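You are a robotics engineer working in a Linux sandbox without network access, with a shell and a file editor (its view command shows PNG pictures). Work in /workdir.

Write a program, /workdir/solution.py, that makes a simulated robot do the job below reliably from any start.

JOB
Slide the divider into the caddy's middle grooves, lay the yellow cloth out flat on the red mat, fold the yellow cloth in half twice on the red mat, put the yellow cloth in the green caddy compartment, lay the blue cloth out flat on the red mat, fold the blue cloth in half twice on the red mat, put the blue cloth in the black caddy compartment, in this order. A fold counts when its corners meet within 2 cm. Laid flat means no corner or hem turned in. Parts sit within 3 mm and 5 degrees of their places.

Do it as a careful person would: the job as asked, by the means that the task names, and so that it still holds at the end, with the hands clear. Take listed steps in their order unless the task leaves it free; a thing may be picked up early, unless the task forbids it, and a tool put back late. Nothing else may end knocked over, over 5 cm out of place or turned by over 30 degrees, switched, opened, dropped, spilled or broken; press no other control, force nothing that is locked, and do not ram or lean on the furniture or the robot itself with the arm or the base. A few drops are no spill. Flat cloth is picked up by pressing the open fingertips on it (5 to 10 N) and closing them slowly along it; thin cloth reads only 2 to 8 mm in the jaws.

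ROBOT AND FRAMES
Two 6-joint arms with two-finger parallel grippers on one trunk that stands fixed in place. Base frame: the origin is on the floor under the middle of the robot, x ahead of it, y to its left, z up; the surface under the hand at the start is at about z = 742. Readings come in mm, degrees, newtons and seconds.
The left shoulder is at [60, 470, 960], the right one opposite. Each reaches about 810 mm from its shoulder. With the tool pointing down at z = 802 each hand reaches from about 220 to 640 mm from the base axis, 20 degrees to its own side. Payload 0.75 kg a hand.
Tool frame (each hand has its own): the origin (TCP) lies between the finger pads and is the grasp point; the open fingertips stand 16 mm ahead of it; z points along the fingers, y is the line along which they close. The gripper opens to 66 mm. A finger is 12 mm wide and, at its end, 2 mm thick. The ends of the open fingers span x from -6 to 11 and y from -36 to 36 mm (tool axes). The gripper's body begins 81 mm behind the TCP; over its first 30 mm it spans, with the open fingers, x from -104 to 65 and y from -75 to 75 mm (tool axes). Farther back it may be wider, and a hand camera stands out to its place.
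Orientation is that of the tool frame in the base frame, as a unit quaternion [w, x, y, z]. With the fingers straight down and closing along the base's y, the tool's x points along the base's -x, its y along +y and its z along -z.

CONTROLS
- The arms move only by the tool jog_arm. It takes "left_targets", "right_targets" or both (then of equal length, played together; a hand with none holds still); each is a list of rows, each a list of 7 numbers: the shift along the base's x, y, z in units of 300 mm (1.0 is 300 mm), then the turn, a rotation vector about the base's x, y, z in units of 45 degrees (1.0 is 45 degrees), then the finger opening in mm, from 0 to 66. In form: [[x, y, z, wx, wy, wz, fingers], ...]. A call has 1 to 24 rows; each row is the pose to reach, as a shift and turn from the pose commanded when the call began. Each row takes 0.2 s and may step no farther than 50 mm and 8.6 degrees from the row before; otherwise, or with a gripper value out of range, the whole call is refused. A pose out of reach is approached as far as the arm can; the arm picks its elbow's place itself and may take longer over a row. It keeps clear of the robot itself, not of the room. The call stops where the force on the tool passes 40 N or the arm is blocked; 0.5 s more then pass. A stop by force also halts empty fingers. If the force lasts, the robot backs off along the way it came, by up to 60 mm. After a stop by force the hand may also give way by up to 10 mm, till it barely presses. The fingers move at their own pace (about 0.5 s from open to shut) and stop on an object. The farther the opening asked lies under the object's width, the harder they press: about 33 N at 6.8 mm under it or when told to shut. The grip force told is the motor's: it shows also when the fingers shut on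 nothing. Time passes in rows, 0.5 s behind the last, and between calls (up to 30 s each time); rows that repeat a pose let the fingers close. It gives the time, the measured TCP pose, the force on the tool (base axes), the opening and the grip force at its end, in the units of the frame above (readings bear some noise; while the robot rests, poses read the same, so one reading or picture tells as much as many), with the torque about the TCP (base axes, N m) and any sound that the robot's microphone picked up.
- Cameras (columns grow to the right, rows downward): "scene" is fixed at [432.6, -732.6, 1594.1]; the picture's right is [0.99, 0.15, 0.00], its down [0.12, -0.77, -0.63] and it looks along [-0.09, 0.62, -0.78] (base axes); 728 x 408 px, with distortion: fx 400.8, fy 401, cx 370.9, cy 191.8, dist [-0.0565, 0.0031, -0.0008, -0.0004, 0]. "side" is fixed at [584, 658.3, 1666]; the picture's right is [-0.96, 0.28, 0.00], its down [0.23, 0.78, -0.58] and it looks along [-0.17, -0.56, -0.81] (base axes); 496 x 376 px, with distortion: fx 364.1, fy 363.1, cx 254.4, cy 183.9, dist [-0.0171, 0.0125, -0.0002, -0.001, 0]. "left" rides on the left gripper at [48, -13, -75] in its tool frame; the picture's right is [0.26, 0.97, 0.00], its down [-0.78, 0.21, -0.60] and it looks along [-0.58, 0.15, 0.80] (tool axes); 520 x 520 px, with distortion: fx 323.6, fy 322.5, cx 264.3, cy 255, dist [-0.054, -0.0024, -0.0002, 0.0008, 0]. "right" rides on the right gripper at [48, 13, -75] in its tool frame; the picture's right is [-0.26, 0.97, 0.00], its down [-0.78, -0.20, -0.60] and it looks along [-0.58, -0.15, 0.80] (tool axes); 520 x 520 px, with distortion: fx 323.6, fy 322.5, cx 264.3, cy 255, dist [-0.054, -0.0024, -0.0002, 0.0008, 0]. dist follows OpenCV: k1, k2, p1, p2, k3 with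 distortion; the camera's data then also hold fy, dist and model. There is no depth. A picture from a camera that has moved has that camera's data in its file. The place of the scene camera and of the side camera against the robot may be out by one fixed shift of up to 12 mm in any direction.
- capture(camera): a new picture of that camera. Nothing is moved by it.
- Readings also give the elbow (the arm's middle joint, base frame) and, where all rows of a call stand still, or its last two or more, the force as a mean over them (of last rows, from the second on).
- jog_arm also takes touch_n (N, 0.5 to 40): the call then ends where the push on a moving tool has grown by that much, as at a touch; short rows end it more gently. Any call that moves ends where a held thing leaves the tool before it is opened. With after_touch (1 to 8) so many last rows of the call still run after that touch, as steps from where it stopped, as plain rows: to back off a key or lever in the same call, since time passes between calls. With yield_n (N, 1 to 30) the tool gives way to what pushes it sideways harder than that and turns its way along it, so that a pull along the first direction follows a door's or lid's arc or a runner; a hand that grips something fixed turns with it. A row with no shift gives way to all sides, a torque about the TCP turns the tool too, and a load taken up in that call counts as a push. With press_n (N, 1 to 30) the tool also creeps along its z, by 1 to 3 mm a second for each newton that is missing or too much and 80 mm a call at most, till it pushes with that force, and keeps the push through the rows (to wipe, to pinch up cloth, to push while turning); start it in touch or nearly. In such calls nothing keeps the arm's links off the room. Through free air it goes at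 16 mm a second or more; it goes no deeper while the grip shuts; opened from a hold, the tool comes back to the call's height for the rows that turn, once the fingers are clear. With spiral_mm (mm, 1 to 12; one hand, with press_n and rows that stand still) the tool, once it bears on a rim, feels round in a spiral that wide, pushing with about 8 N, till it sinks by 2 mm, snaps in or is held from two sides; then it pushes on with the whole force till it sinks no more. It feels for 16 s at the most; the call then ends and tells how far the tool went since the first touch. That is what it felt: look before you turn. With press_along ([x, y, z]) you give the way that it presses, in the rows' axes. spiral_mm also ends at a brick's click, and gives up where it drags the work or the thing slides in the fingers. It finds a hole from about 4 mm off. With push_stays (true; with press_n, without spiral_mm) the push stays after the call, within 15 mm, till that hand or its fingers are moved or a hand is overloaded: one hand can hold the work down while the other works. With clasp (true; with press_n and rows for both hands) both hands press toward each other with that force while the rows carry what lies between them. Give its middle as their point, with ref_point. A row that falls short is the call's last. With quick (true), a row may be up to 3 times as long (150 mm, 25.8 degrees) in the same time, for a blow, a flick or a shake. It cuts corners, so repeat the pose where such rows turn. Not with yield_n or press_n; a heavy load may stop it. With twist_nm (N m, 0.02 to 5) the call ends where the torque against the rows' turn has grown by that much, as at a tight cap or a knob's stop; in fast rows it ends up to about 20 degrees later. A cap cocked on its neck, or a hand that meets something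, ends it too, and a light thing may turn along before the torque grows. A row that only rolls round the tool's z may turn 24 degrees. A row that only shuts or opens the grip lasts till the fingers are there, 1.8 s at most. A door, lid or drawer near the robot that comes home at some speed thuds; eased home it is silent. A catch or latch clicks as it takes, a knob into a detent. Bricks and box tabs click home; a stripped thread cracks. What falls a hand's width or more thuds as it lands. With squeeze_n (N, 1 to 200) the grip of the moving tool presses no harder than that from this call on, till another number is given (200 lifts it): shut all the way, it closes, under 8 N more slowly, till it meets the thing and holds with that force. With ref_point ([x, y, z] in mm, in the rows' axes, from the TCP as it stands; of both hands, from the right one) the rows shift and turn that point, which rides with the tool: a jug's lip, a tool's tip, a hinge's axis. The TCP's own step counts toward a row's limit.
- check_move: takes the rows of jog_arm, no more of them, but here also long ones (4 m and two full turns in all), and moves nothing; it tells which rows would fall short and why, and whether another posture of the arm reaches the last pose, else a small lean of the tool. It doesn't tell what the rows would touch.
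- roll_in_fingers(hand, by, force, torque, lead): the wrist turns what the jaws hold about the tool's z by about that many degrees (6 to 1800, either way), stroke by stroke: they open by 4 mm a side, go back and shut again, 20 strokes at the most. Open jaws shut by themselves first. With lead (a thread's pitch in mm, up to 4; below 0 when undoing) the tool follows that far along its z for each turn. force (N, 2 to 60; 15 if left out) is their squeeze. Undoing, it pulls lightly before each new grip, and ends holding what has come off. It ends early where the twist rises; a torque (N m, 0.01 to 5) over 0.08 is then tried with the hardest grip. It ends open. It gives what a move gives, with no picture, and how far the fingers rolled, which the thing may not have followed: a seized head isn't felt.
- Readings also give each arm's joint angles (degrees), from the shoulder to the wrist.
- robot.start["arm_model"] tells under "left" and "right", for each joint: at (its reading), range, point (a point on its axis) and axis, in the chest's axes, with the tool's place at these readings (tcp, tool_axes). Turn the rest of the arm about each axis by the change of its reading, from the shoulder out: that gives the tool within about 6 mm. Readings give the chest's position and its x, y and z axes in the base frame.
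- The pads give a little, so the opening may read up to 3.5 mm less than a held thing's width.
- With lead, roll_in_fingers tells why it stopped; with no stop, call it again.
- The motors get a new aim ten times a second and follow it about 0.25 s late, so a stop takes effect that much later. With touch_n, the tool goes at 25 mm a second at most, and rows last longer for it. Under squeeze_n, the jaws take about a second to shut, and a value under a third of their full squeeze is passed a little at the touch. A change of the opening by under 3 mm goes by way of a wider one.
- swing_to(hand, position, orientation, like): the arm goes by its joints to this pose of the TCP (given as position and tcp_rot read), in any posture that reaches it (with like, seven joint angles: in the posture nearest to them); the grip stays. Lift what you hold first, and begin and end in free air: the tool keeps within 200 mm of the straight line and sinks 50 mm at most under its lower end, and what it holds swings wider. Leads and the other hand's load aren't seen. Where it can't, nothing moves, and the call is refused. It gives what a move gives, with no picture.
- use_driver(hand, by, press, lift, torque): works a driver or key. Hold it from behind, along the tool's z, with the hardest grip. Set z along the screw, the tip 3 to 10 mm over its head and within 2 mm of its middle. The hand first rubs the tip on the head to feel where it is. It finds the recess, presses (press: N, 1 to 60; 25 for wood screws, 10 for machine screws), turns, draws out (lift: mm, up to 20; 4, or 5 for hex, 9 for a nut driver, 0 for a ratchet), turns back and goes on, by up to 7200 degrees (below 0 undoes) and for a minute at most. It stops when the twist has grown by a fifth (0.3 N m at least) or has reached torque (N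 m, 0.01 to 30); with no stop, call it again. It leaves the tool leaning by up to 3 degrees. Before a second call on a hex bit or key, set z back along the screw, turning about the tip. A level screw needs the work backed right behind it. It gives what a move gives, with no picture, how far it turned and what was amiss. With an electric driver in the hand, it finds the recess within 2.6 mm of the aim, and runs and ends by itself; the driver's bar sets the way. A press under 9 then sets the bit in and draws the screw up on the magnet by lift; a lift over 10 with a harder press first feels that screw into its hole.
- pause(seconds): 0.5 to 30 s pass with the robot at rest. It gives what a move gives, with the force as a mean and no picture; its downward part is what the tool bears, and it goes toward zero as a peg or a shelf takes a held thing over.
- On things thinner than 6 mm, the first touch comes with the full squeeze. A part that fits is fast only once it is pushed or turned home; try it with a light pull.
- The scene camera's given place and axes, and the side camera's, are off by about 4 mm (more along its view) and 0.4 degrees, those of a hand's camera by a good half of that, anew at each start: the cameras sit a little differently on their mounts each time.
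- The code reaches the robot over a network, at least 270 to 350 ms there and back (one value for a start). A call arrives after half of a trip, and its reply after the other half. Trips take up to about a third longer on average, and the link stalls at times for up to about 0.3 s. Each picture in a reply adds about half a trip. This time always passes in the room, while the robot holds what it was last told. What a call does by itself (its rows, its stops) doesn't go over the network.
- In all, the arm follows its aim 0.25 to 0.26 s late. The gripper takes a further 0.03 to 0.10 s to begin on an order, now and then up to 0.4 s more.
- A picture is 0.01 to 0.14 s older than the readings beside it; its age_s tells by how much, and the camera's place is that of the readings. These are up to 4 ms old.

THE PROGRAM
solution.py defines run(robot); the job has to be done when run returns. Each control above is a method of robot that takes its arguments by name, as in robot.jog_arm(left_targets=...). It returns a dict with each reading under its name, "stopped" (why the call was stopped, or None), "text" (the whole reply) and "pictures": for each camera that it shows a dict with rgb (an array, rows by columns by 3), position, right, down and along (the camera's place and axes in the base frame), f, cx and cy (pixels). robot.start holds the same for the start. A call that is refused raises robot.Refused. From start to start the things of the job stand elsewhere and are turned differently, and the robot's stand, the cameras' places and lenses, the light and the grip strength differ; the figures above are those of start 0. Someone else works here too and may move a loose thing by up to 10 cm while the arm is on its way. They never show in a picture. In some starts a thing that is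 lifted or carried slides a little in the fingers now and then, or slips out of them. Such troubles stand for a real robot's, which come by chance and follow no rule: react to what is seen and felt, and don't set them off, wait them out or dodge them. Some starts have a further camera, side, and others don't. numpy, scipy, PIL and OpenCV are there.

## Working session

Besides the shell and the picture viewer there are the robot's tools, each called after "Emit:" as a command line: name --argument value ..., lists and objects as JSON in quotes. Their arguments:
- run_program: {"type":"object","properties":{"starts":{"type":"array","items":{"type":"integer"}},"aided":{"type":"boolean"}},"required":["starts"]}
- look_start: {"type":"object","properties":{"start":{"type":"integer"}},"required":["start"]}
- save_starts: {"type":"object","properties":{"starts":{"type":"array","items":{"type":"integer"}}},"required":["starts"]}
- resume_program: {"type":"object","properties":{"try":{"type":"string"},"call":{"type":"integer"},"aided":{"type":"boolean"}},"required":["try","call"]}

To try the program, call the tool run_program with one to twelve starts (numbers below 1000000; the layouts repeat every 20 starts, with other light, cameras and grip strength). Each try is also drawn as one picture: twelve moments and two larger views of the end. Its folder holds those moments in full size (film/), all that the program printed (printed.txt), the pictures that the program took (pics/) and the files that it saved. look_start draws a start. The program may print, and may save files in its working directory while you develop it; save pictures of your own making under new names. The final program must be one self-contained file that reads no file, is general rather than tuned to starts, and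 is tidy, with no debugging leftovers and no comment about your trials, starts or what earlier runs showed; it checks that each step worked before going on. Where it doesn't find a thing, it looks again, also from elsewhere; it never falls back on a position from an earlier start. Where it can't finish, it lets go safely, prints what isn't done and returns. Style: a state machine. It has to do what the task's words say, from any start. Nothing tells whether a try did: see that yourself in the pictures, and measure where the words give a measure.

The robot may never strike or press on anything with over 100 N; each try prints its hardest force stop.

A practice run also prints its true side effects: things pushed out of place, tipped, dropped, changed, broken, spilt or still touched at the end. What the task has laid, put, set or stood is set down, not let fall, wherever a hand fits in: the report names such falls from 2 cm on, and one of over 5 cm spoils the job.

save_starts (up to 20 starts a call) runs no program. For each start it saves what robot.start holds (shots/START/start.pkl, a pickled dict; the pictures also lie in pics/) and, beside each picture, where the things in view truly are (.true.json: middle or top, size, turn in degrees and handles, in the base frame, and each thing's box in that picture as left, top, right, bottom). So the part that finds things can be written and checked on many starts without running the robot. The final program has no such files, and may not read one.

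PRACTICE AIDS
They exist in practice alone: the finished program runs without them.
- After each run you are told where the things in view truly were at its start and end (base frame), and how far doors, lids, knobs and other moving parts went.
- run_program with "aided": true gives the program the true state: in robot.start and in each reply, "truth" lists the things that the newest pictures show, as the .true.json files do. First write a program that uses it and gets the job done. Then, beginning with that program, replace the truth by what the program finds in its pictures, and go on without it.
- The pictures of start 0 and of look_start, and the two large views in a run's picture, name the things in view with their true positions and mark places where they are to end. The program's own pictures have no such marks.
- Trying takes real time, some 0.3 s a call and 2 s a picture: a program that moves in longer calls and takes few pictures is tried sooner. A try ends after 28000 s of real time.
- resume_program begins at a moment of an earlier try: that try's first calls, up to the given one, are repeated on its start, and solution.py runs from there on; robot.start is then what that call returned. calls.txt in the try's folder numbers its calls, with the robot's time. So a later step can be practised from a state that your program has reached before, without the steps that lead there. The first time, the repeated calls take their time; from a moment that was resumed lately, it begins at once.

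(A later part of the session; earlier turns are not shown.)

```bash
cd /workdir; cat src/e1_handling.py src/e2_machine.py
```

```text
# ---------------------------------------------------------------- pinching and laying cloth

CLOTH = 296.0
PINCH = 48.0
DOWN = [0, 0, -1]


def pinch_at(rig, hand, xy, closing, opening, turn_by=0.0, z=MAT_Z):
    """The pose for a pinch there that leaves the wrist room to turn by so much, or None."""
    arm = rig.arms[hand]
    liked = arm.radial(xy) - np.clip(turn_by / 2, -70, 70)
    off = wrap(heading(closing) + 90 - liked, 180)
    for yaw in (liked + off, liked + off - math.copysign(180, off)):
        pose = arm.leaning(at(xy, z + 1), yaw, level=True, grip=opening)
        if pose and arm.within_turn(xy, yaw) == yaw and (
                not rig.holds(OTHER[hand]) or rig.clearance({hand: pose}) > 5):
            return pose
    return None


def tilted(pose, way, degrees):
    """The pose with the fingertip on that side lower than the other."""
    closing = unit(pose.matrix[:2, 1])
    return pose.but(lean=pose.lean - degrees * closing * np.sign(closing @ way)).with_tip_at(pose.tip)


def edge_pinch(rig, hand, edge, inward, bite, tilt, turn_by=0.0):
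    """A pinch with one fingertip on the mat, which takes all the layers at an edge, or None."""
    opening = bite + 13
    pose = pinch_at(rig, hand, edge + inward * (bite - opening / 2), inward, opening, turn_by)
    return pose and tilted(pose, -inward, tilt)


def corner_pinch(rig, hand, corner, closing, opening, turn_by, depth=12.0):
    """A pinch so deep inside a corner, along a hem or the diagonal, as near to a direction as the arm can do it."""
    angle = math.radians(np.clip(corner.angle, 20, 170))
    choices = [(corner.tip + corner.inward * depth * min(1 / math.sin(angle / 2), 2.0), corner.inward)]
    for k, hem in enumerate(corner.edges):
        inside = left_of(hem) * (1 - 2 * k)
        choices.append((corner.tip + depth * inside + hem * (depth + np.clip(depth / math.tan(angle), 0, 18)), hem))
    poses = (pinch_at(rig, hand, outer + way * opening / 2, way, opening, turn_by)
             for outer, way in sorted(choices, key=lambda choice: -abs(choice[1] @ closing)))
    return next((pose for pose in poses if pose is not None), None)


def viewing(pose):
    """The pose drawn back so that its camera sees the place of the pinch."""
    return pose.but(by=pose.matrix @ [25, 0, -115])


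def apart(rig, poses, free=HANDS):
    """Two hands' poses, the free ones leaning about their level fingertips until the grippers are clear of each other."""
    for lean in range(0, 32, 2):
        leaning = dict(poses)
        for hand in free:
            pose, way = poses[hand], toward(poses[hand].yaw)
            way = way * np.sign(way @ (poses[OTHER[hand]].tip - pose.tip)[:2])
            leaning[hand] = pose.but(lean=pose.lean + lean * way).with_tip_at(pose.tip)
        if rig.clearance(leaning) > 18:
            break
    return leaning


def line_pinch(rig, hand, spot, inward, camera_inside=False):
    """A pinch across a line at one of its ends, or None."""
    arm, tip = rig.arms[hand], at(spot, MAT_Z + 1)
    pose = Pose(tip, heading(inward) + 180 * camera_inside, grip=PINCH).with_tip_at(tip)
    lean = arm.least_lean(arm.read_of(pose), inward, 38)
    if lean is None:
        return None
    return pose.but(lean=(lean + min(lean, 2)) * inward).with_tip_at(tip + at(inward, 0.3) * min(lean, 5))


def touch_down(rig, poses, slopes=None, heights=(38, 19, 0)):
    """Glide the fingertips onto the cloth. No joint turns back on the way, so each stretch makes up for the last one's lag."""
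    outs = {hand: toward(rig.arms[hand].radial(pose.tip)) for hand, pose in poses.items()}
    slopes = slopes or {hand: 0.3 * (out + SIDE[hand] * left_of(out)) for hand, out in outs.items()}
    for height in heights:
        ways = {hand: [pose.but(by=at(height * slopes[hand], height))] for hand, pose in poses.items()}
        if height == heights[0]:
            ways = {hand: [way[0].but(by=at(22 * unit(slopes[hand]), 52))] + way for hand, way in ways.items()}
        if rig.move(ways, step=30 if height == heights[0] else 7):
            return False
        if any(length((rig.pose(hand).tip - way[-1].tip)[:2]) > 20 for hand, way in ways.items()):
            return False
    return True


def lift_off(rig, hands, height=70):
    rig.move({hand: rig.pose(hand).but(by=height * UP) for hand in hands})


def pressed_lag(rig, hand, shift):
    """By how much pressing fingertips stay behind in a shift: only the turn of the whole arm lags."""
    sideways = toward(rig.arms[hand].radial(rig.pose(hand).position) + 90)
    return 14 * sideways * np.clip(sideways @ shift / 6, -1, 1)


def wiping(rig, hand, spot, shift):
    """The pose of shut fingertips at a spot, from which they can slide by a shift, or None."""
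    outermost = max(spot, spot + shift, key=lambda xy: length(xy - rig.arms[hand].shoulder[:2]))
    pose = rig.arms[hand].leaning(at(outermost, MAT_Z + 1), -SIDE[hand] * 60, grip=3.0)
    return pose and pose.with_tip_at(at(spot, MAT_Z + 1))


def sweep(rig, poses, shifts, rest=3):
    """Press the fingertips on the cloth and slide them, which takes its top layer along."""
    if None in poses.values():
        return
    if touch_down(rig, poses):
        count = max(math.ceil(max(map(length, shifts.values())) / 9), 4)
        steps = [(0, 0)] * rest + [(k / count, min(k / 2, 1)) for k in range(1, count + 1)] + [(1, 1), (1, 0.3)]
        rig.jog({hand: [rig.read(hand).but(by=at(share * shift + lead * pressed_lag(rig, hand, shift), 0))
                        for share, lead in steps] for hand, shift in shifts.items()}, press_n=4, press_along=DOWN)
    lift_off(rig, poses)


V = dict(bare=22, open=48, inset=-1.5, crease=3, span=8, push=8, shift=0, travel=220)


def pinch(rig, poses, shifts=None, press=7):
    """Press the open fingertips on the cloth and close them, shifting meanwhile. Gives whether all hold it."""
    if not touch_down(rig, poses):
        return False
    rows = {}
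    for hand, pose in poses.items():
        shift = (shifts or {}).get(hand, np.zeros(2))
        lag = pressed_lag(rig, hand, shift)
        rows[hand] = [rig.read(hand).but(grip=pose.grip * (1 - share), by=at(share * shift + min(3 * share, 1) * lag, 0))
                      for share in np.r_[np.zeros(6), np.arange(1, 7) / 6, 1, 1]]
    rig.jog(rows, press_n=press, press_along=DOWN, squeeze_n=40)
    if any(rig.opening(hand) > 7 for hand in poses):
        rig.jog({hand: [rig.read(hand)] * 2 for hand in poses}, press_n=7, press_along=DOWN)
    for _ in range(2):
        slack = [hand for hand in poses if rig.opening(hand) > (5 if rig.squeeze(hand) > 15 else 0.6)]
        if slack:
            rig.jog({hand: [rig.read(hand).but(grip=grip) for grip in (rig.opening(hand) + 1.5, 0, 0)] for hand in slack})
    return all(map(rig.holds, poses))


def unpinch(rig, shifts, opening):
    """Open the fingers while they press and slide, which draws the pinched ridge flat, and lift them."""
    shares = (0, 0, 0.2, 0.4, 0.6, 0.8, 1, 1)
    rig.jog({hand: [rig.read(hand).but(grip=opening * share, by=at(shift * share, 0)) for share in shares]
             for hand, shift in shifts.items()}, press_n=6, press_along=DOWN)
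    lift_off(rig, shifts, 50)


def lay(rig, end, chord, span, hang, travel, tilt=0.0, tilt_out=0.0):
    """Let the cloth hang between both hands, and lay it down by drawing it along to an end.

    The line from the right hand to the left turns to the heading chord. A travel above zero goes
    to the left of that line. The hem lands on a gentle slope, so that it trails. Gives whether
    both hands still hold.
    """
    now = {hand: rig.pose(hand) for hand in HANDS}
    line = (now["left"].tip - now["right"].tip)[:2]
    middle = now["right"].tip[:2] + line / 2
    turn_by = wrap(chord - heading(line))
    path = travel * toward(chord + 90)
    start = end - path

    def poses(spot, height, turned, gap, tilted):
        pair = {}
        for hand, arm in rig.arms.items():
            tip = at(spot + SIDE[hand] * toward(heading(line) + turned * turn_by) * gap / 2, MAT_Z + height)
            back = tilted * tilt * unit(path) * (1 if path @ toward(arm.radial(tip)) < 0 else tilt_out)
            pair[hand] = Pose(tip, arm.within_turn(tip, now[hand].yaw + turned * turn_by), -back, 0).with_tip_at(tip)
        return apart(rig, pair)

    rise = [(middle, 100, 0.1, np.clip(length(line), span - 25, span) - 6, 0), ((middle + start) / 2, hang + 60, 0.7, span - 8, 0),
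            (start, hang + 35, 1, span - 6, 0)]
    landed = 1 - (hang - 50) / abs(travel)
    fall = [(start + share * path, height, 1, span - 4, share) for share, height in ((landed, hang - 40), (1, 11))]
    for stations, step, rest in ((rise, 40, 2), (fall, 20 + hang / 18, 0)):
        pairs = [poses(*station) for station in stations]
        stopped = rig.move({hand: [pair[hand] for pair in pairs] for hand in HANDS}, step, rest)
        if stopped or not all(map(rig.holds, HANDS)):
            return False
    return True


def shake(rig, hand):
    """Shake the folds out of a hanging cloth."""
    now = rig.read(hand)
    rig.jog({hand: [now.but(by=height * UP) for height in (80, 80, -40, 80, 80, -40, 80, 80, -40, 80, 0, 0)]}, quick=True)


def let_go(rig, hands, opening, z=MAT_Z + 4, away=(0.0, 0.0)):
    """Bring the fingertips down to a height, open them, and draw them out of the cloth."""
    ways = {}
    for hand in hands:
        now = rig.pose(hand)
        upright = now.but(lean=(0, 0)) if now.tip[2] > z + 60 and rig.clearance({}) > 90 else now
        down = upright.with_tip_at(at(now.tip, min(z, now.tip[2])))
        opened = down.but(grip=opening)
        ways[hand] = [down, opened, opened, opened.but(by=at(away, 0) - 20 * down.matrix[:, 2]),
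                      opened.but(by=at(away, 30) - 45 * down.matrix[:, 2])]
    if ways and rig.move(ways, step=36):
        rig.jog({hand: [rig.read(hand).but(grip=opening, by=height * UP) for height in (0, 0, 0, 25, 50)] for hand in hands})


# ---------------------------------------------------------------- state machines

class Machine:
    """States are methods that give the name of the next state; each may be entered only so often."""

    FIRST = None
    LIMITS = {}

    def work(self):
        """Gives whether the machine came to its goal."""
        self.visits = dict.fromkeys(self.LIMITS, 0)
        state = self.FIRST
        while state != "done":
            self.visits[state] += 1
            if self.visits[state] > self.LIMITS[state]:
                return False
            state = getattr(self, state)()
        return True
```

```bash
cd /workdir; cat src/a_geometry.py src/c_arm.py
```

```text
import math
import re

import cv2
import numpy as np
from scipy import ndimage, optimize
from scipy.spatial.transform import Rotation

HANDS = ("left", "right")
SIDE = {"left": 1.0, "right": -1.0}
OTHER = {"left": "right", "right": "left"}
UP = np.array([0.0, 0.0, 1.0])

TABLE_Z = 740.0
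MAT_Z = 742.0
MAT_HALF = np.array([210.0, 200.0])
FINGERTIP = np.array([2.0, 0.0, 16.0])
OPEN = 66.0


# ---------------------------------------------------------------- geometry

def unit(v):
    v = np.asarray(v, float)
    return v / (np.linalg.norm(v) + 1e-12)


def length(v):
    return float(np.linalg.norm(v))


def wrap(degrees, period=360.0):
    return (degrees + period / 2) % period - period / 2


def heading(v):
    return math.degrees(math.atan2(v[1], v[0]))


def toward(degrees):
    return np.array([math.cos(math.radians(degrees)), math.sin(math.radians(degrees))])


def left_of(v):
    return np.array([-v[1], v[0]])


def at(xy, z):
    return np.array([xy[0], xy[1], z], float)


def turn(vector):
    """Rotation matrix of a rotation vector in degrees."""
    return cv2.Rodrigues(np.radians(np.asarray(vector, float)))[0]


def turn_vector(matrix):
    return np.degrees(cv2.Rodrigues(np.ascontiguousarray(matrix))[0].ravel())


def tool(yaw=0.0, lean=0.0, lean_to=None):
    """Fingers down, the camera looking toward yaw, the fingertips leaning toward lean_to."""
    way = toward(yaw if lean_to is None else lean_to)
    return turn([lean * way[1], -lean * way[0], 0]) @ turn([0, 0, yaw]) @ np.diag([-1.0, 1.0, -1.0])


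class Frame:
    """A place and a heading on the table."""

    def __init__(self, origin, yaw):
        self.origin = np.array(origin[:2], float)
        self.yaw = float(yaw)
        self.axes = np.array([toward(yaw), toward(yaw + 90)])

    def world(self, local):
        return self.origin + np.asarray(local, float) @ self.axes

    def local(self, world):
        return (np.asarray(world, float)[..., :2] - self.origin) @ self.axes.T

    def points(self, local):
        local = np.atleast_2d(np.asarray(local, float))
        return np.c_[self.world(local[:, :2]), local[:, 2]]


# ---------------------------------------------------------------- arms

FINGER_PARTS = np.array([[(x, y, z) for z, xs, ys in part for x in xs for y in ys] for part in (
    ((17, (-8, 9), (-1.5, 4)), (-50, (-18, 24), (-1, 30))), ((-32, (-15, 21), (8, 60)), (-62, (-20, 26), (0, 60))))])


class Pose:
    """A hand's place, its heading about the vertical, the lean of its fingers and their opening."""

    def __init__(self, position, yaw, lean=(0.0, 0.0), grip=None):
        self.position = np.array(position, float)
        self.yaw = float(yaw)
        self.lean = np.array(lean, float)
        self.grip = grip

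    @classmethod
    def of(cls, position, matrix, near_yaw):
        fingers = matrix[:, 2]
        lean = unit(fingers[:2]) * math.degrees(math.acos(np.clip(-fingers[2], -1, 1)))
        upright = turn([-lean[1], lean[0], 0]) @ matrix
        return cls(position, near_yaw + wrap(heading(-upright[:2, 0]) - near_yaw), lean)

    @property
    def matrix(self):
        return tool(self.yaw, length(self.lean), heading(self.lean))

    @property
    def tip(self):
        return self.position + self.matrix @ FINGERTIP

    def but(self, position=None, yaw=None, lean=None, grip=None, by=(0, 0, 0)):
        return Pose((self.position if position is None else position) + np.asarray(by, float),
                    self.yaw if yaw is None else yaw, self.lean if lean is None else lean,
                    self.grip if grip is None else grip)

    def with_tip_at(self, tip):
        return self.but(by=np.asarray(tip, float) - self.tip)

    def blend(self, other, share):
        return Pose(self.position + share * (other.position - self.position),
                    self.yaw + share * (other.yaw - self.yaw), self.lean + share * (other.lean - self.lean),
                    self.grip + share * (other.grip - self.grip))


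class Arm:
    """One arm's geometry, and a model of how far its readings lie from the truth.

    The model holds six joint offsets, a shift of the base and the hand camera's seat. It is learnt
    from the edges of the mat in the hand camera's pictures.
    """

    SPAN = 588.0
    PRIOR = np.r_[1.0, 0.5, 0.6, 2.5, 1.6, 2.2, 10.0, 10.0, 2.0, 2.6, 1.5, 2.6, 0.2, 0.2, 0.1]
    BALLS = np.array([[0, 50, -98, 33], [0, -50, -98, 33], [-80, 0, -85, 33], [-40, 0, -110, 25], [45, 0, -88, 27],
                      [0, 0, -105, 40], [0, 0, -150, 42], [0, 25, -50, 25], [0, -25, -50, 25], [0, 0, -5, 30]])
    SLACK = np.diag([0.4, 0.4, 0.4, 0.05, 0.05, 0.05]) ** 2

    def __init__(self, hand, start):
        model = start["arm_model"][hand]
        points = np.array(model["point"], float)
        self.hand = hand
        self.shoulder = points[1] + start["chest position"]
        self.upper = length(points[3] - points[1])
        self.fore = length(points[5] - points[3])
        self.wrist_to_tcp = length(np.array(model["tcp"]) - points[5])
        self.grip = OPEN
        self.information = np.diag(self.PRIOR ** -2.0)
        self.evidence = np.zeros(len(self.PRIOR))
        self.errors = np.zeros(len(self.PRIOR))

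    def radial(self, position):
        return heading(np.asarray(position)[:2] - self.shoulder[:2])

    def within_turn(self, position, yaw):
        """The heading nearest to this one that the wrist reaches there without going round."""
        radial = self.radial(position)
        return float(np.clip(yaw, radial - 165, radial + 165))

    def elbow_for(self, wrists):
        """Where the elbow stands, upward, for wrists at these places."""
        way = wrists - self.shoulder
        flat = np.linalg.norm(way[..., :2], axis=-1, keepdims=True)
        span = np.clip(np.linalg.norm(way, axis=-1, keepdims=True), 50, self.upper + self.fore - 1)
        rise = (np.arctan2(way[..., 2:], flat)
                + np.arccos((self.upper ** 2 + span ** 2 - self.fore ** 2) / (2 * self.upper * span)))
        return self.shoulder + self.upper * (np.cos(rise) * way * [1, 1, 0] / flat + np.sin(rise) * UP)

    def bulk(self, pose):
        """Middles and radii of balls that fill the gripper and the forearm."""
        matrix = pose.matrix
        wrist = pose.position - self.wrist_to_tcp * matrix[:, 2]
        forearm = np.linspace(wrist, self.elbow_for(wrist), 7)
        return np.vstack([pose.position + self.BALLS[:, :3] @ matrix.T, forearm]), np.r_[self.BALLS[:, 3], [48] * 7]

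    def joint_axes(self, pose):
        fingers = pose.matrix[:, 2]
        wrist = pose.position - self.wrist_to_tcp * fingers
        elbow = self.elbow_for(wrist)
        across = unit(np.cross(UP, wrist - self.shoulder))
        forearm = unit(wrist - elbow)
        return [(UP, self.shoulder), (across, self.shoulder), (across, elbow),
                (forearm, wrist), (unit(np.cross(forearm, fingers)), wrist), (fingers, wrist)]

    def least_lean(self, read, way, most):
        """How much farther a pose has to lean that way for the arm to reach it, or None."""
        extra = np.arange(0, most, 1.0)
        leans = np.radians(read.lean + extra[:, None] * way)
        sizes = np.linalg.norm(leans, axis=1, keepdims=True) + 1e-9
        fingers = np.c_[leans / sizes * np.sin(sizes), -np.cos(sizes)]
        wrists = read.tip - (self.wrist_to_tcp + FINGERTIP[2]) * fingers
        elbows = self.elbow_for(wrists)
        forearms = (wrists - elbows) / self.fore
        across = np.cross(UP, unit(read.tip - self.shoulder))
        fits = ((np.linalg.norm(wrists - self.shoulder, axis=1) < self.SPAN)
                & (elbows[:, 2] > self.shoulder[2] + 0.22 * self.upper)
                & (np.cross(forearms, fingers) @ across > 0.17) & ((forearms * fingers).sum(axis=1) > -0.5))
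        return float(extra[fits.argmax()]) if fits.any() else None

    def within_reach(self, read):
        out = toward(self.radial(read.tip))
        extra = self.least_lean(read, out, 95)
        return read.but(lean=read.lean + extra * out).with_tip_at(read.tip) if extra else read

    def leaning(self, tip, yaw, level=False, least=0.0, grip=None):
        """The most upright pose with the fingertips there, or None; if level, both are at one height."""
        out = toward(self.radial(tip))
        way = toward(yaw) * np.sign(toward(yaw) @ out + 1e-9) if level else out
        pose = Pose(tip, yaw, least * way, grip).with_tip_at(tip)
        extra = self.least_lean(self.read_of(pose), way, 38 - least if level else 95)
        return None if extra is None else pose.but(lean=(least + extra + min(extra, 2)) * way).with_tip_at(tip)

    def aiming(self, target, yaw, tilt, distance):
        """A pose whose camera has a point clear of the fingers, on a line of sight so far off the vertical."""
        pose = Pose(target, yaw, (tilt - 13) * toward(yaw), OPEN)
        sight = at(math.sin(math.radians(tilt)) * toward(yaw), -math.cos(math.radians(tilt)))
        return pose.but(by=-distance * sight - pose.matrix @ [48, 0, -75])

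    def error_terms(self, pose, camera=None):
        """How each of the model's numbers shifts and turns the tool, or else its camera, about the TCP."""
        terms = np.zeros((6, len(self.PRIOR)))
        for k, (axis, point) in enumerate(self.joint_axes(pose)):
            terms[:, k] = np.r_[np.radians(np.cross(axis, pose.position - point)), axis]
        terms[:3, 6:9] = np.eye(3)
        if camera is not None:
            terms[:3, 9:12] = pose.matrix
            for k, axis in enumerate(pose.matrix.T):
                terms[:, 12 + k] = np.r_[np.radians(np.cross(axis, pose.position - camera)), axis]
        return terms

    def _moved(self, pose, sign):
        error = sign * self.error_terms(pose) @ self.errors
        return Pose.of(pose.position + error[:3], turn(error[3:]) @ pose.matrix, pose.yaw).but(grip=pose.grip)

    def true_of(self, read):
        return self._moved(read, 1)

    def read_of(self, true):
        return self._moved(true, -1)

    def learn(self, view, read, mat):
        fit = fit_to_mat(view, mat, read.position, 20.0, 6.0)
        if fit is None:
            return False
        terms = self.error_terms(read, view.position)
        noise = 0.2 * fit[1] + self.SLACK
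        surprise = fit[0] - terms @ self.errors
        spread = noise + terms @ np.linalg.solve(self.information, terms.T)
        if surprise @ np.linalg.solve(spread, surprise) > 60:
            return False
        self.information += terms.T @ np.linalg.solve(noise, terms)
        self.evidence += terms.T @ np.linalg.solve(noise, fit[0])
        self.errors = np.linalg.solve(self.information, self.evidence)
        return True

    def place_camera(self, view, read):
        error = self.error_terms(read, view.position) @ self.errors
        view.correct(error[:3], turn(error[3:]), read.position)


class Rig:
    """The robot: moves given as true poses, and pictures with true camera poses."""

    def __init__(self, robot):
        self.robot = robot
        self.reading = robot.start
        self.arms = {hand: Arm(hand, robot.start) for hand in HANDS}
        self.fixed = {name: None for name in ("scene", "side") if name in robot.start["pictures"]}
        self.casts = {}

    def read(self, hand):
        w, x, y, z = self.reading[hand + "_tcp_rot"]
        position = np.array(self.reading[hand + "_position"], float)
        pose = Pose.of(position, Rotation.from_quat([x, y, z, w]).as_matrix(), self.arms[hand].radial(position))
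        return pose.but(grip=self.arms[hand].grip)

    def pose(self, hand):
        return self.arms[hand].true_of(self.read(hand))

    def opening(self, hand):
        return float(self.reading[hand + "_opening"])

    def clearance(self, poses):
        """The gap between the two grippers and forearms; a hand with no pose given stays as it is."""
        (left, left_radii), (right, right_radii) = (self.arms[hand].bulk(poses.get(hand) or self.pose(hand))
                                                    for hand in HANDS)
        return float((np.linalg.norm(left[:, None] - right, axis=2) - left_radii[:, None] - right_radii).min())

    def way_aside(self, hand):
        """The way that takes a hand up and out to its own side."""
        now = self.pose(hand)
        return [now.but(by=UP * max(0, 900 - now.position[2])), Pose([350, SIDE[hand] * 400, 1050], -SIDE[hand] * 45)]

    def park(self, hand):
        return self.move({hand: self.way_aside(hand)})

    def untangle(self, hand):
        """Swing an arm whose wrist has flipped over back to its usual posture."""
        joints = self.reading[hand + "_joint angles"]
        if abs(joints[4]) < 100 and joints[5] > -5:
            return
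        self.move({hand: self.pose(hand).but(by=80 * UP)})
        x, y, z, w = Rotation.from_matrix(tool(-SIDE[hand] * 45)).as_quat()
        self.reading = self.robot.swing_to(hand=hand, position=[380.0, SIDE[hand] * 300, 1020.0],
                                           orientation=[w, x, y, z], like=[28, 0, 0, 100, 0, 80, -17])

    def picture(self, camera):
        view = View(self.robot.capture(camera=camera)["pictures"][camera], self.casts.get(camera))
        self.casts[camera] = view.cast
        return view

    def look(self, camera, learn_from=None):
        view = self.picture(camera)
        if camera in HANDS:
            if learn_from is not None:
                self.arms[camera].learn(view, self.read(camera), learn_from)
            self.arms[camera].place_camera(view, self.read(camera))
            pose = self.pose(camera)
            for part in FINGER_PARTS + [0, self.opening(camera) / 2, 0]:
                for side in (1, -1):
                    view.blank_out(pose.position + part * [1, side, 1] @ pose.matrix.T)
        elif self.fixed[camera] is not None:
            view.correct(self.fixed[camera][:3], turn(self.fixed[camera][3:]), view.position)
        return view

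    def calibrate(self, mat):
        """Learn from the mat's edges where the hands and all the cameras truly are."""
        for x, y, z, yaw, lean in ((-150, 170, 900, -35, 0), (-40, 200, 880, -70, 24), (170, 210, 900, -135, 0),
                                   (50, 220, 960, -105, 0), (-110, 200, 1064, -62, 0)):
            self.move({hand: self.arms[hand].leaning(at(mat.world([x, y * side]), z), yaw * side, least=lean, grip=OPEN)
                       for hand, side in SIDE.items()})
            for hand in HANDS:
                self.look(hand, mat)
        for camera in self.fixed:
            view = self.picture(camera)
            fit = fit_to_mat(view, mat, view.position, 12.0, 0.5)
            self.fixed[camera] = fit and fit[0]

    def jog(self, rows, **options):
        """Play rows of poses as they are to be read, as shifts from the present readings."""
        targets = {}
        for hand, poses in rows.items():
            now = self.read(hand)
            targets[hand + "_targets"] = [
                [*map(float, (pose.position - now.position) / 300),
                 *map(float, turn_vector(pose.matrix @ now.matrix.T) / 45), float(np.clip(pose.grip, 0, OPEN))]
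                for pose in poses]
        try:
            self.reading = self.robot.jog_arm(**targets, **options)
        except self.robot.Refused as refusal:
            return str(refusal)
        for hand, poses in rows.items():
            self.arms[hand].grip = poses[-1].grip
        return self.reading["stopped"]

    def pause(self, seconds):
        self.reading = self.robot.pause(seconds=seconds)

    def rows_along(self, ways, step):
        """Rows that take the hands together through their true poses, leaning where the reach asks for it."""
        rows = [{hand: self.read(hand) for hand in ways}]
        for k in range(max(map(len, ways.values()))):
            goals = {}
            for hand, way in ways.items():
                goal = self.arms[hand].read_of(way[min(k, len(way) - 1)])
                radial = self.arms[hand].radial(goal.position)
                goals[hand] = goal.but(yaw=radial + wrap(goal.yaw - radial),
                                       grip=rows[-1][hand].grip if goal.grip is None else goal.grip)
            for row in steps_between(rows[-1], goals, step, 7.0):
                row = {hand: self.arms[hand].within_reach(pose) for hand, pose in row.items()}
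                rows += steps_between(rows[-1], row, 48.0, 8.0)
        return rows[1:]

    def move(self, ways, step=44.0, rest=0, **options):
        """Take the hands through their true poses. Gives why they stopped short, or None."""
        rows = self.rows_along({hand: way if isinstance(way, list) else [way] for hand, way in ways.items()}, step)
        gap = min(self.clearance({hand: self.arms[hand].true_of(pose) for hand, pose in row.items()}) for row in rows)
        idle = [hand for hand in HANDS if hand not in ways and self.arms[hand].grip > 0]
        if idle and gap < min(40, self.clearance({}) - 3):
            self.park(idle[0])
        elif gap < min(-12, self.clearance({}) - 3):
            return "the other arm is in the way"
        rows += rows[-1:] * rest
        for _ in range(len(rows) // 20 + 4):
            now = {hand: self.read(hand) for hand in ways}
            now = {hand: pose.but(yaw=rows[0][hand].yaw + wrap(pose.yaw - rows[0][hand].yaw))
                   for hand, pose in now.items()}
            rows = steps_between(now, rows[0], 49.0, 8.2) + rows[1:]
            stopped = self.jog({hand: [row[hand] for row in rows[:24]] for hand in ways}, **options)
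            cut = re.search(r"in row (\d+).*left the tool|out of reach.*?row (\d+)", self.reading["text"])
            if stopped and "left the tool" not in stopped:
                return stopped
            if cut and stopped and any(rows[0][hand].grip == rows[-1][hand].grip == 0 and not self.holds(hand)
                                       for hand in ways):
                return stopped
            rows = rows[int(cut.group(1) or cut.group(2)) if cut else 24:]
            if not rows:
                return None
        return "out of reach"

    def holds(self, hand):
        return self.arms[hand].grip == 0 and self.opening(hand) > 0.6 and self.squeeze(hand) > 1.0

    def squeeze(self, hand):
        return float(self.reading[hand + "_gripper_force"])


def steps_between(starts, goals, step, twist):
    """Even steps of the hands from one set of poses to another."""
    count = 1
    for hand, start in starts.items():
        goal = goals[hand]
        turned = math.hypot(goal.yaw - start.yaw, length(goal.lean - start.lean))
        turned *= 1 + max(length(start.lean), length(goal.lean)) / 300
        count = max(count, math.ceil(length(goal.position - start.position) / step), math.ceil(turned / twist))
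    return [{hand: start.blend(goals[hand], k / count) for hand, start in starts.items()} for k in range(1, count + 1)]
```

```bash
cd /workdir; cat dev/hook.py dev/e23.py dev/show.py dev/build.sh src/g_job.py
```

```text
# ---- development hooks
import pickle, time, traceback, os, json, glob, sys
np.set_printoptions(suppress=True, precision=1, linewidth=170)
STATE = ['start']
def stack_tag():
    names = []; f = sys._getframe(1)
    while f:
        names.append(f.f_code.co_name); f = f.f_back
    skip = {'stack_tag', 'call', 'jog', 'move', 'look', 'picture', '_logged_look', '_logged_jog', '_logged_move', 'wrapped', 'work', 'run', 'experiment', '<module>', '<listcomp>', '<dictcomp>', 'snap', 'see_mat', 'take_along_hem', 'lay_by_near_hem', 'slide_by_side', '_run'}
    names = names[:names.index('work')] if 'work' in names else names[:6]
    names = [n for n in names if n not in skip][::-1]
    return STATE[0] + ' ' + '.'.join(names[1:])
class Logged:
    def __init__(s, robot):
        s._r = robot; s.start = robot.start; s.Refused = robot.Refused; s.log = []; s.n = 0; s.t0 = time.time(); s.last = robot.start; s.tag = ''
    def __getattr__(s, name):
        f = getattr(s._r, name)
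        def call(**kw):
            t = time.time()
            rep = f(**kw); s.n += 1; tag = stack_tag() + s.tag
            if name == 'capture':
                s.log.append(('cap', kw['camera'], dict(rep, reading=s.last, tag=tag, n=s.n)))
            else:
                if 'clock' in rep: s.last = rep
                s.log.append((name, kw, dict(rep, tag=tag, n=s.n, real=time.time() - t)))
            return rep
        return call
def say(*more):
    with open('trace.txt', 'a') as f: print(*more, file=f)
_jog = Rig.jog
def _logged_jog(rig, rows, **k):
    before = rig.reading['clock']; out = _jog(rig, rows, **k); r = rig.reading
    say('#%d %s t=%.1f n%d' % (rig.robot.n, stack_tag(), r['clock'], len(list(rows.values())[0])), (r['stopped'] or '')[:80], 'REACH' if 'out of reach' in r['text'] else '',
        *['| %s tip%s aim%s yaw%.0f lean%s F%s o%.1f g%.0f' % (h[0], rig.pose(h).tip, rig.arms[h].true_of(rows[h][-1]).tip, rig.pose(h).yaw, rig.pose(h).lean.round(), np.array(r[h + '_contact_force']).round(), r[h + '_opening'], r[h + '_gripper_force']) for h in rows])
    return out
Rig.jog = _logged_jog
_move0 = Rig.move
def _logged_move(rig, *a, **k):
    out = _move0(rig, *a, **k)
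    if out: say('   MOVE', stack_tag(), out[:200])
    return out
Rig.move = _logged_move
_look = Rig.look
def _logged_look(self, camera, *a, **k):
    v = _look(self, camera, *a, **k)
    p = self.robot.log[-1][2]['pictures'][camera]
    p['raw'] = {k: p[k] for k in ('position', 'right', 'down', 'along')}
    p['position'] = v.position; p['right'], p['down'], p['along'] = v.axes; p['cast'] = v.cast
    return v
Rig.look = _logged_look
def snap(rig, cams, tag):
    rig.robot.tag = ' ' + tag
    for c in cams: rig.look(c)
    rig.robot.tag = ''
def start_number(robot):
    return int(os.getcwd().split('start')[-1].split('_')[0])
def checkpoint(rig, name, **extra):
    pickle.dump(dict(arms={h: a.__dict__ for h, a in rig.arms.items()}, fixed=rig.fixed, casts=rig.casts, n=rig.robot.n, **extra), open('cp_%s.pkl' % name, 'wb'))
def wrap_states(cls):
    for name in [n for n in cls.LIMITS if hasattr(cls, n)]:
        def make(name, f):
            def wrapped(self):
                STATE[0] = '%s:%s%d' % (getattr(self, 'colour', 'd')[0], name, self.visits[name])
                if self.rig.reading['clock'] > globals().get('CLOCK', 1e9) + (200 if re.search('hem|twice|check|stow', name) else 80 if re.search('fold|comb|turn_out', name) or getattr(self, 'last', '') == 'corner' else 0):
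                    say('== CLOCK'); self.visits[name] = 999; return name
                out = f(self); more = ''
                if name in ('inspect', 'check_once', 'check_twice', 'check_stowed') and self.chart is not None and self.chart.area > 3000:
                    q = Quad(self.chart)
                    more = '%dk %s m%.0f r%.0f' % (self.chart.area // 1000, q.sides.round().astype(int), q.missing.max(), q.ragged) + ('@%d' % q.missing.argmax() if self.chart.area > 83000 else '')
                    if name != 'inspect':
                        fo = Folded(self.chart); more = '%.1fk %s b%s' % (self.chart.area / 1000, fo.sides.round().astype(int), np.round(fo.bulges).astype(int))
                    say('   corners', q.corners.round().tolist(), 'free %.2f' % q.free)
                say('==', STATE[0], '->', out, 't=%.0f real=%.0f' % (self.rig.reading['clock'], time.time() - self.rig.robot.t0), more, self.__dict__.pop('note', ''))
                return out
            return wrapped
        setattr(cls, name, make(name, getattr(cls, name)))
for _c in Machine.__subclasses__(): wrap_states(_c)
_cal = Rig.calibrate
def _logged_cal(rig, mat):
    _cal(rig, mat); say('calibrated', mat.origin, rig.arms['left'].errors, rig.arms['right'].errors, rig.fixed); checkpoint(rig, 'start', mat=mat.__dict__)
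Rig.calibrate = _logged_cal
_run = globals().get('run')
def run(robot):
    robot = Logged(robot)
    try:
        (globals().get('experiment') or _run)(robot)
    except Exception:
        traceback.print_exc(file=open('trace.txt', 'a')); print(traceback.format_exc()[-600:])
    finally:
        for e in robot.log:
            if e[2].get('pictures'):
                e[2]['pictures'] = {c: dict(p, rgb=None, jpg=cv2.imencode('.jpg', np.ascontiguousarray(np.asarray(p['rgb'])[:, :, ::-1]), [cv2.IMWRITE_JPEG_QUALITY, 97, cv2.IMWRITE_JPEG_SAMPLING_FACTOR, cv2.IMWRITE_JPEG_SAMPLING_FACTOR_444])[1]) for c, p in e[2]['pictures'].items()}
        pickle.dump(robot.log, open('log.pkl', 'wb'))
def closeups(job, spot, z, views, tag):
    rig = job.rig
    for yaw, tilt, dist in views:
        if not rig.move({'right': rig.arms['right'].aiming(at(spot, z), yaw, tilt, dist)}):
            snap(rig, ['right'], 'closeup %s %.0f %.0f %.0f' % (tag, spot[0], spot[1], z))
_once = ClothJob.check_once
def check_once(self):
    out = _once(self)
    if out == 'bare_hem' and self.bared == 0:
        tips = Folded(self.chart).tips
        for k in (2, 1): closeups(self, tips[k], 745, [(90, 15, 170)], 'once')
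    return out
ClothJob.check_once = check_once
_check = ClothJob.check_twice
def check_twice(self):
    out = _check(self)
    if self.chart.area > 3000: closeups(self, Folded(self.chart).tips[1], 747, [(45, 8, 175), (45, 48, 160)], 'twice')
    return out
ClothJob.check_twice = check_twice
_stowed = ClothJob.check_stowed
def check_stowed(self):
    out = _stowed(self)
    if self.chart.area > 3000:
        tips = Folded(self.chart).tips; self.tipsnote = tips
        closeups(self, tips[0], 752, [(-30, 5, 200), (-45, 30, 190)], 'stowed')
    return 'done' if out == 'fetch' else out
ClothJob.check_stowed = check_stowed
_fold = ClothJob.fold_once
COUNT = [0]
def fold_once(self):
    k = K + 5 * COUNT[0]; COUNT[0] += 1
    V.update(bare=22, open=48, shift=[0, 4, 8][k % 3], crease=[5, 8][k % 2], span=[10, 20][(k // 3 + k // 6) % 2]); self.note = (V['shift'], V['crease'], V['span'])
    return _fold(self)
ClothJob.fold_once = fold_once
_pinch = pinch
def pinch(rig, poses, shifts=None, press=7):
    out = _pinch(rig, poses, shifts, press)
    say('PINCH', STATE[0], out, [(h, rig.opening(h), rig.squeeze(h), (rig.pose(h).tip - poses[h].tip).round(1).tolist()) for h in poses])
    if re.search('fold|stow|hem', STATE[0]): snap(rig, list(poses), 'shut')
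    return out
_move = Rig.move
def wrapped(rig, ways, step=44.0, rest=0, **k):
    out = _move(rig, ways, step, rest, **k)
    if rest and re.search('twice|stow', STATE[0]): snap(rig, list(rig.fixed), 'hang')
    return out
Rig.move = wrapped
def experiment(robot):
    global CLOCK, K; CLOCK = 410; K = start_number(robot) % 12
    Job.STEPS = {k: Job.STEPS[k] for k in ('set_divider', 'stow_blue' if K >= 6 else 'stow_yellow')}
    _run(robot)
ClothJob.LIMITS['peel'] = 0
_tend = ClothJob.tend_corner
def tend_corner(self):
    out = _tend(self); hand, corner, inward, _ = out; self.tending = out
    corner_shot(self, 'before'); return out
def corner_shot(self, tag):
    hand, corner, inward, _ = self.tending; rig = self.rig
    if not rig.move({hand: rig.arms[hand].aiming(at(corner + 10 * inward, MAT_Z), rig.arms[hand].radial(corner), 35, 160)}):
        snap(rig, [hand], 'closeup %s %.0f %.0f 744' % (tag, *(corner + 10 * inward)))
ClothJob.tend_corner = tend_corner
import sys; sys.path.insert(0,'/workdir/dev')
from lib import *
def pics(run, pats, cams=None, half=330, centre=(450,20,880)):
    out=[]
    for k,p,r in caps(run):
        if any(re.search(t, r['tag']) for t in pats) and (cams is None or k in cams):
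            im=p['rgb'][:,:,::-1].copy()
            if k in('scene','side'):
                u,v=proj(p,[centre])[0]; h=int(half*p['f']/np.linalg.norm(np.array(centre)-p['position']))
                im=cv2.getRectSubPix(im,(2*h,2*h),(float(u),float(v))); im=cv2.resize(im,(520,520),interpolation=cv2.INTER_CUBIC)
            cv2.putText(im,'%s %s %s'%(run.split('start')[-1],k[:2],r['tag']),(5,28),0,0.95,(0,255,0),2)
            out.append(im)
    return out
import re
if __name__=='__main__':
    ims=[]
    for k in eval(sys.argv[2]):
        ims+=pics('/workdir/runs/%s_start%d'%(sys.argv[1],k),sys.argv[3].split(','),sys.argv[6].split(',') if len(sys.argv)>6 else None)
    grid(ims,int(sys.argv[4]),'/workdir/pics/o.png',int(sys.argv[5]))
#!/bin/bash
# build.sh [experiment.py ...]: concatenates src (and the hooks with an experiment) into solution.py
cd /workdir
if [ -n "$1" ]; then cat src/*.py dev/hook.py "$@" > solution.py; else cat src/*.py > solution.py; fi
python3 -m py_compile solution.py && date


# ---------------------------------------------------------------- the whole job

class Job(Machine):
    FIRST = "find_mat"
    LIMITS = dict(find_mat=5, set_divider=1, stow_yellow=1, stow_blue=1, give_up=0)
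    STEPS = dict(set_divider="sliding the divider into the caddy's middle grooves",
                 stow_yellow="laying out, folding and stowing the yellow cloth",
                 stow_blue="laying out, folding and stowing the blue cloth")

    def __init__(self, rig):
        self.rig = rig
        self.mat = self.caddy = self.green_side = None
        self.to_do = dict(self.STEPS)

    def after(self, state, worked):
        if not worked:
            return "give_up"
        del self.to_do[state]
        return next(iter(self.to_do), "done")

    def find_mat(self):
        rig, attempt = self.rig, self.visits["find_mat"] - 1
        if attempt:
            rig.move({hand: Pose([380, side * (640 - 120 * attempt), 1060], -side * (45 + 15 * attempt))
                      for hand, side in SIDE.items()})
        mats = [find_mat(rig.picture(camera)) for camera in (HANDS if attempt > 1 else rig.fixed)]
        mats = [mat for mat in mats if mat]
        if not mats:
            return "find_mat"
        self.mat = Frame(np.mean([mat.origin for mat in mats], axis=0), np.mean([mat.yaw for mat in mats]))
        rig.calibrate(self.mat)
        return "set_divider"

    def set_divider(self):
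        job = DividerJob(self.rig, self.mat)
        worked = job.work()
        self.caddy, self.green_side = job.caddy, job.green_side
        return self.after("set_divider", worked)

    def stow_yellow(self):
        return self.after("stow_yellow", ClothJob(self.rig, self.mat, self.caddy, "yellow", self.green_side).work())

    def stow_blue(self):
        return self.after("stow_blue", ClothJob(self.rig, self.mat, self.caddy, "blue", -self.green_side).work())


def run(robot):
    rig = Rig(robot)
    job = Job(rig)
    try:
        job.work()
    except robot.Refused as refusal:
        print("A move was refused:", refusal)
    let_go(rig, [hand for hand in HANDS if rig.arms[hand].grip == 0], OPEN)
    for hand in HANDS:
        rig.park(hand)
    print("Not done: " + "; ".join(job.to_do.values()) if job.to_do else "The job is done.")
```

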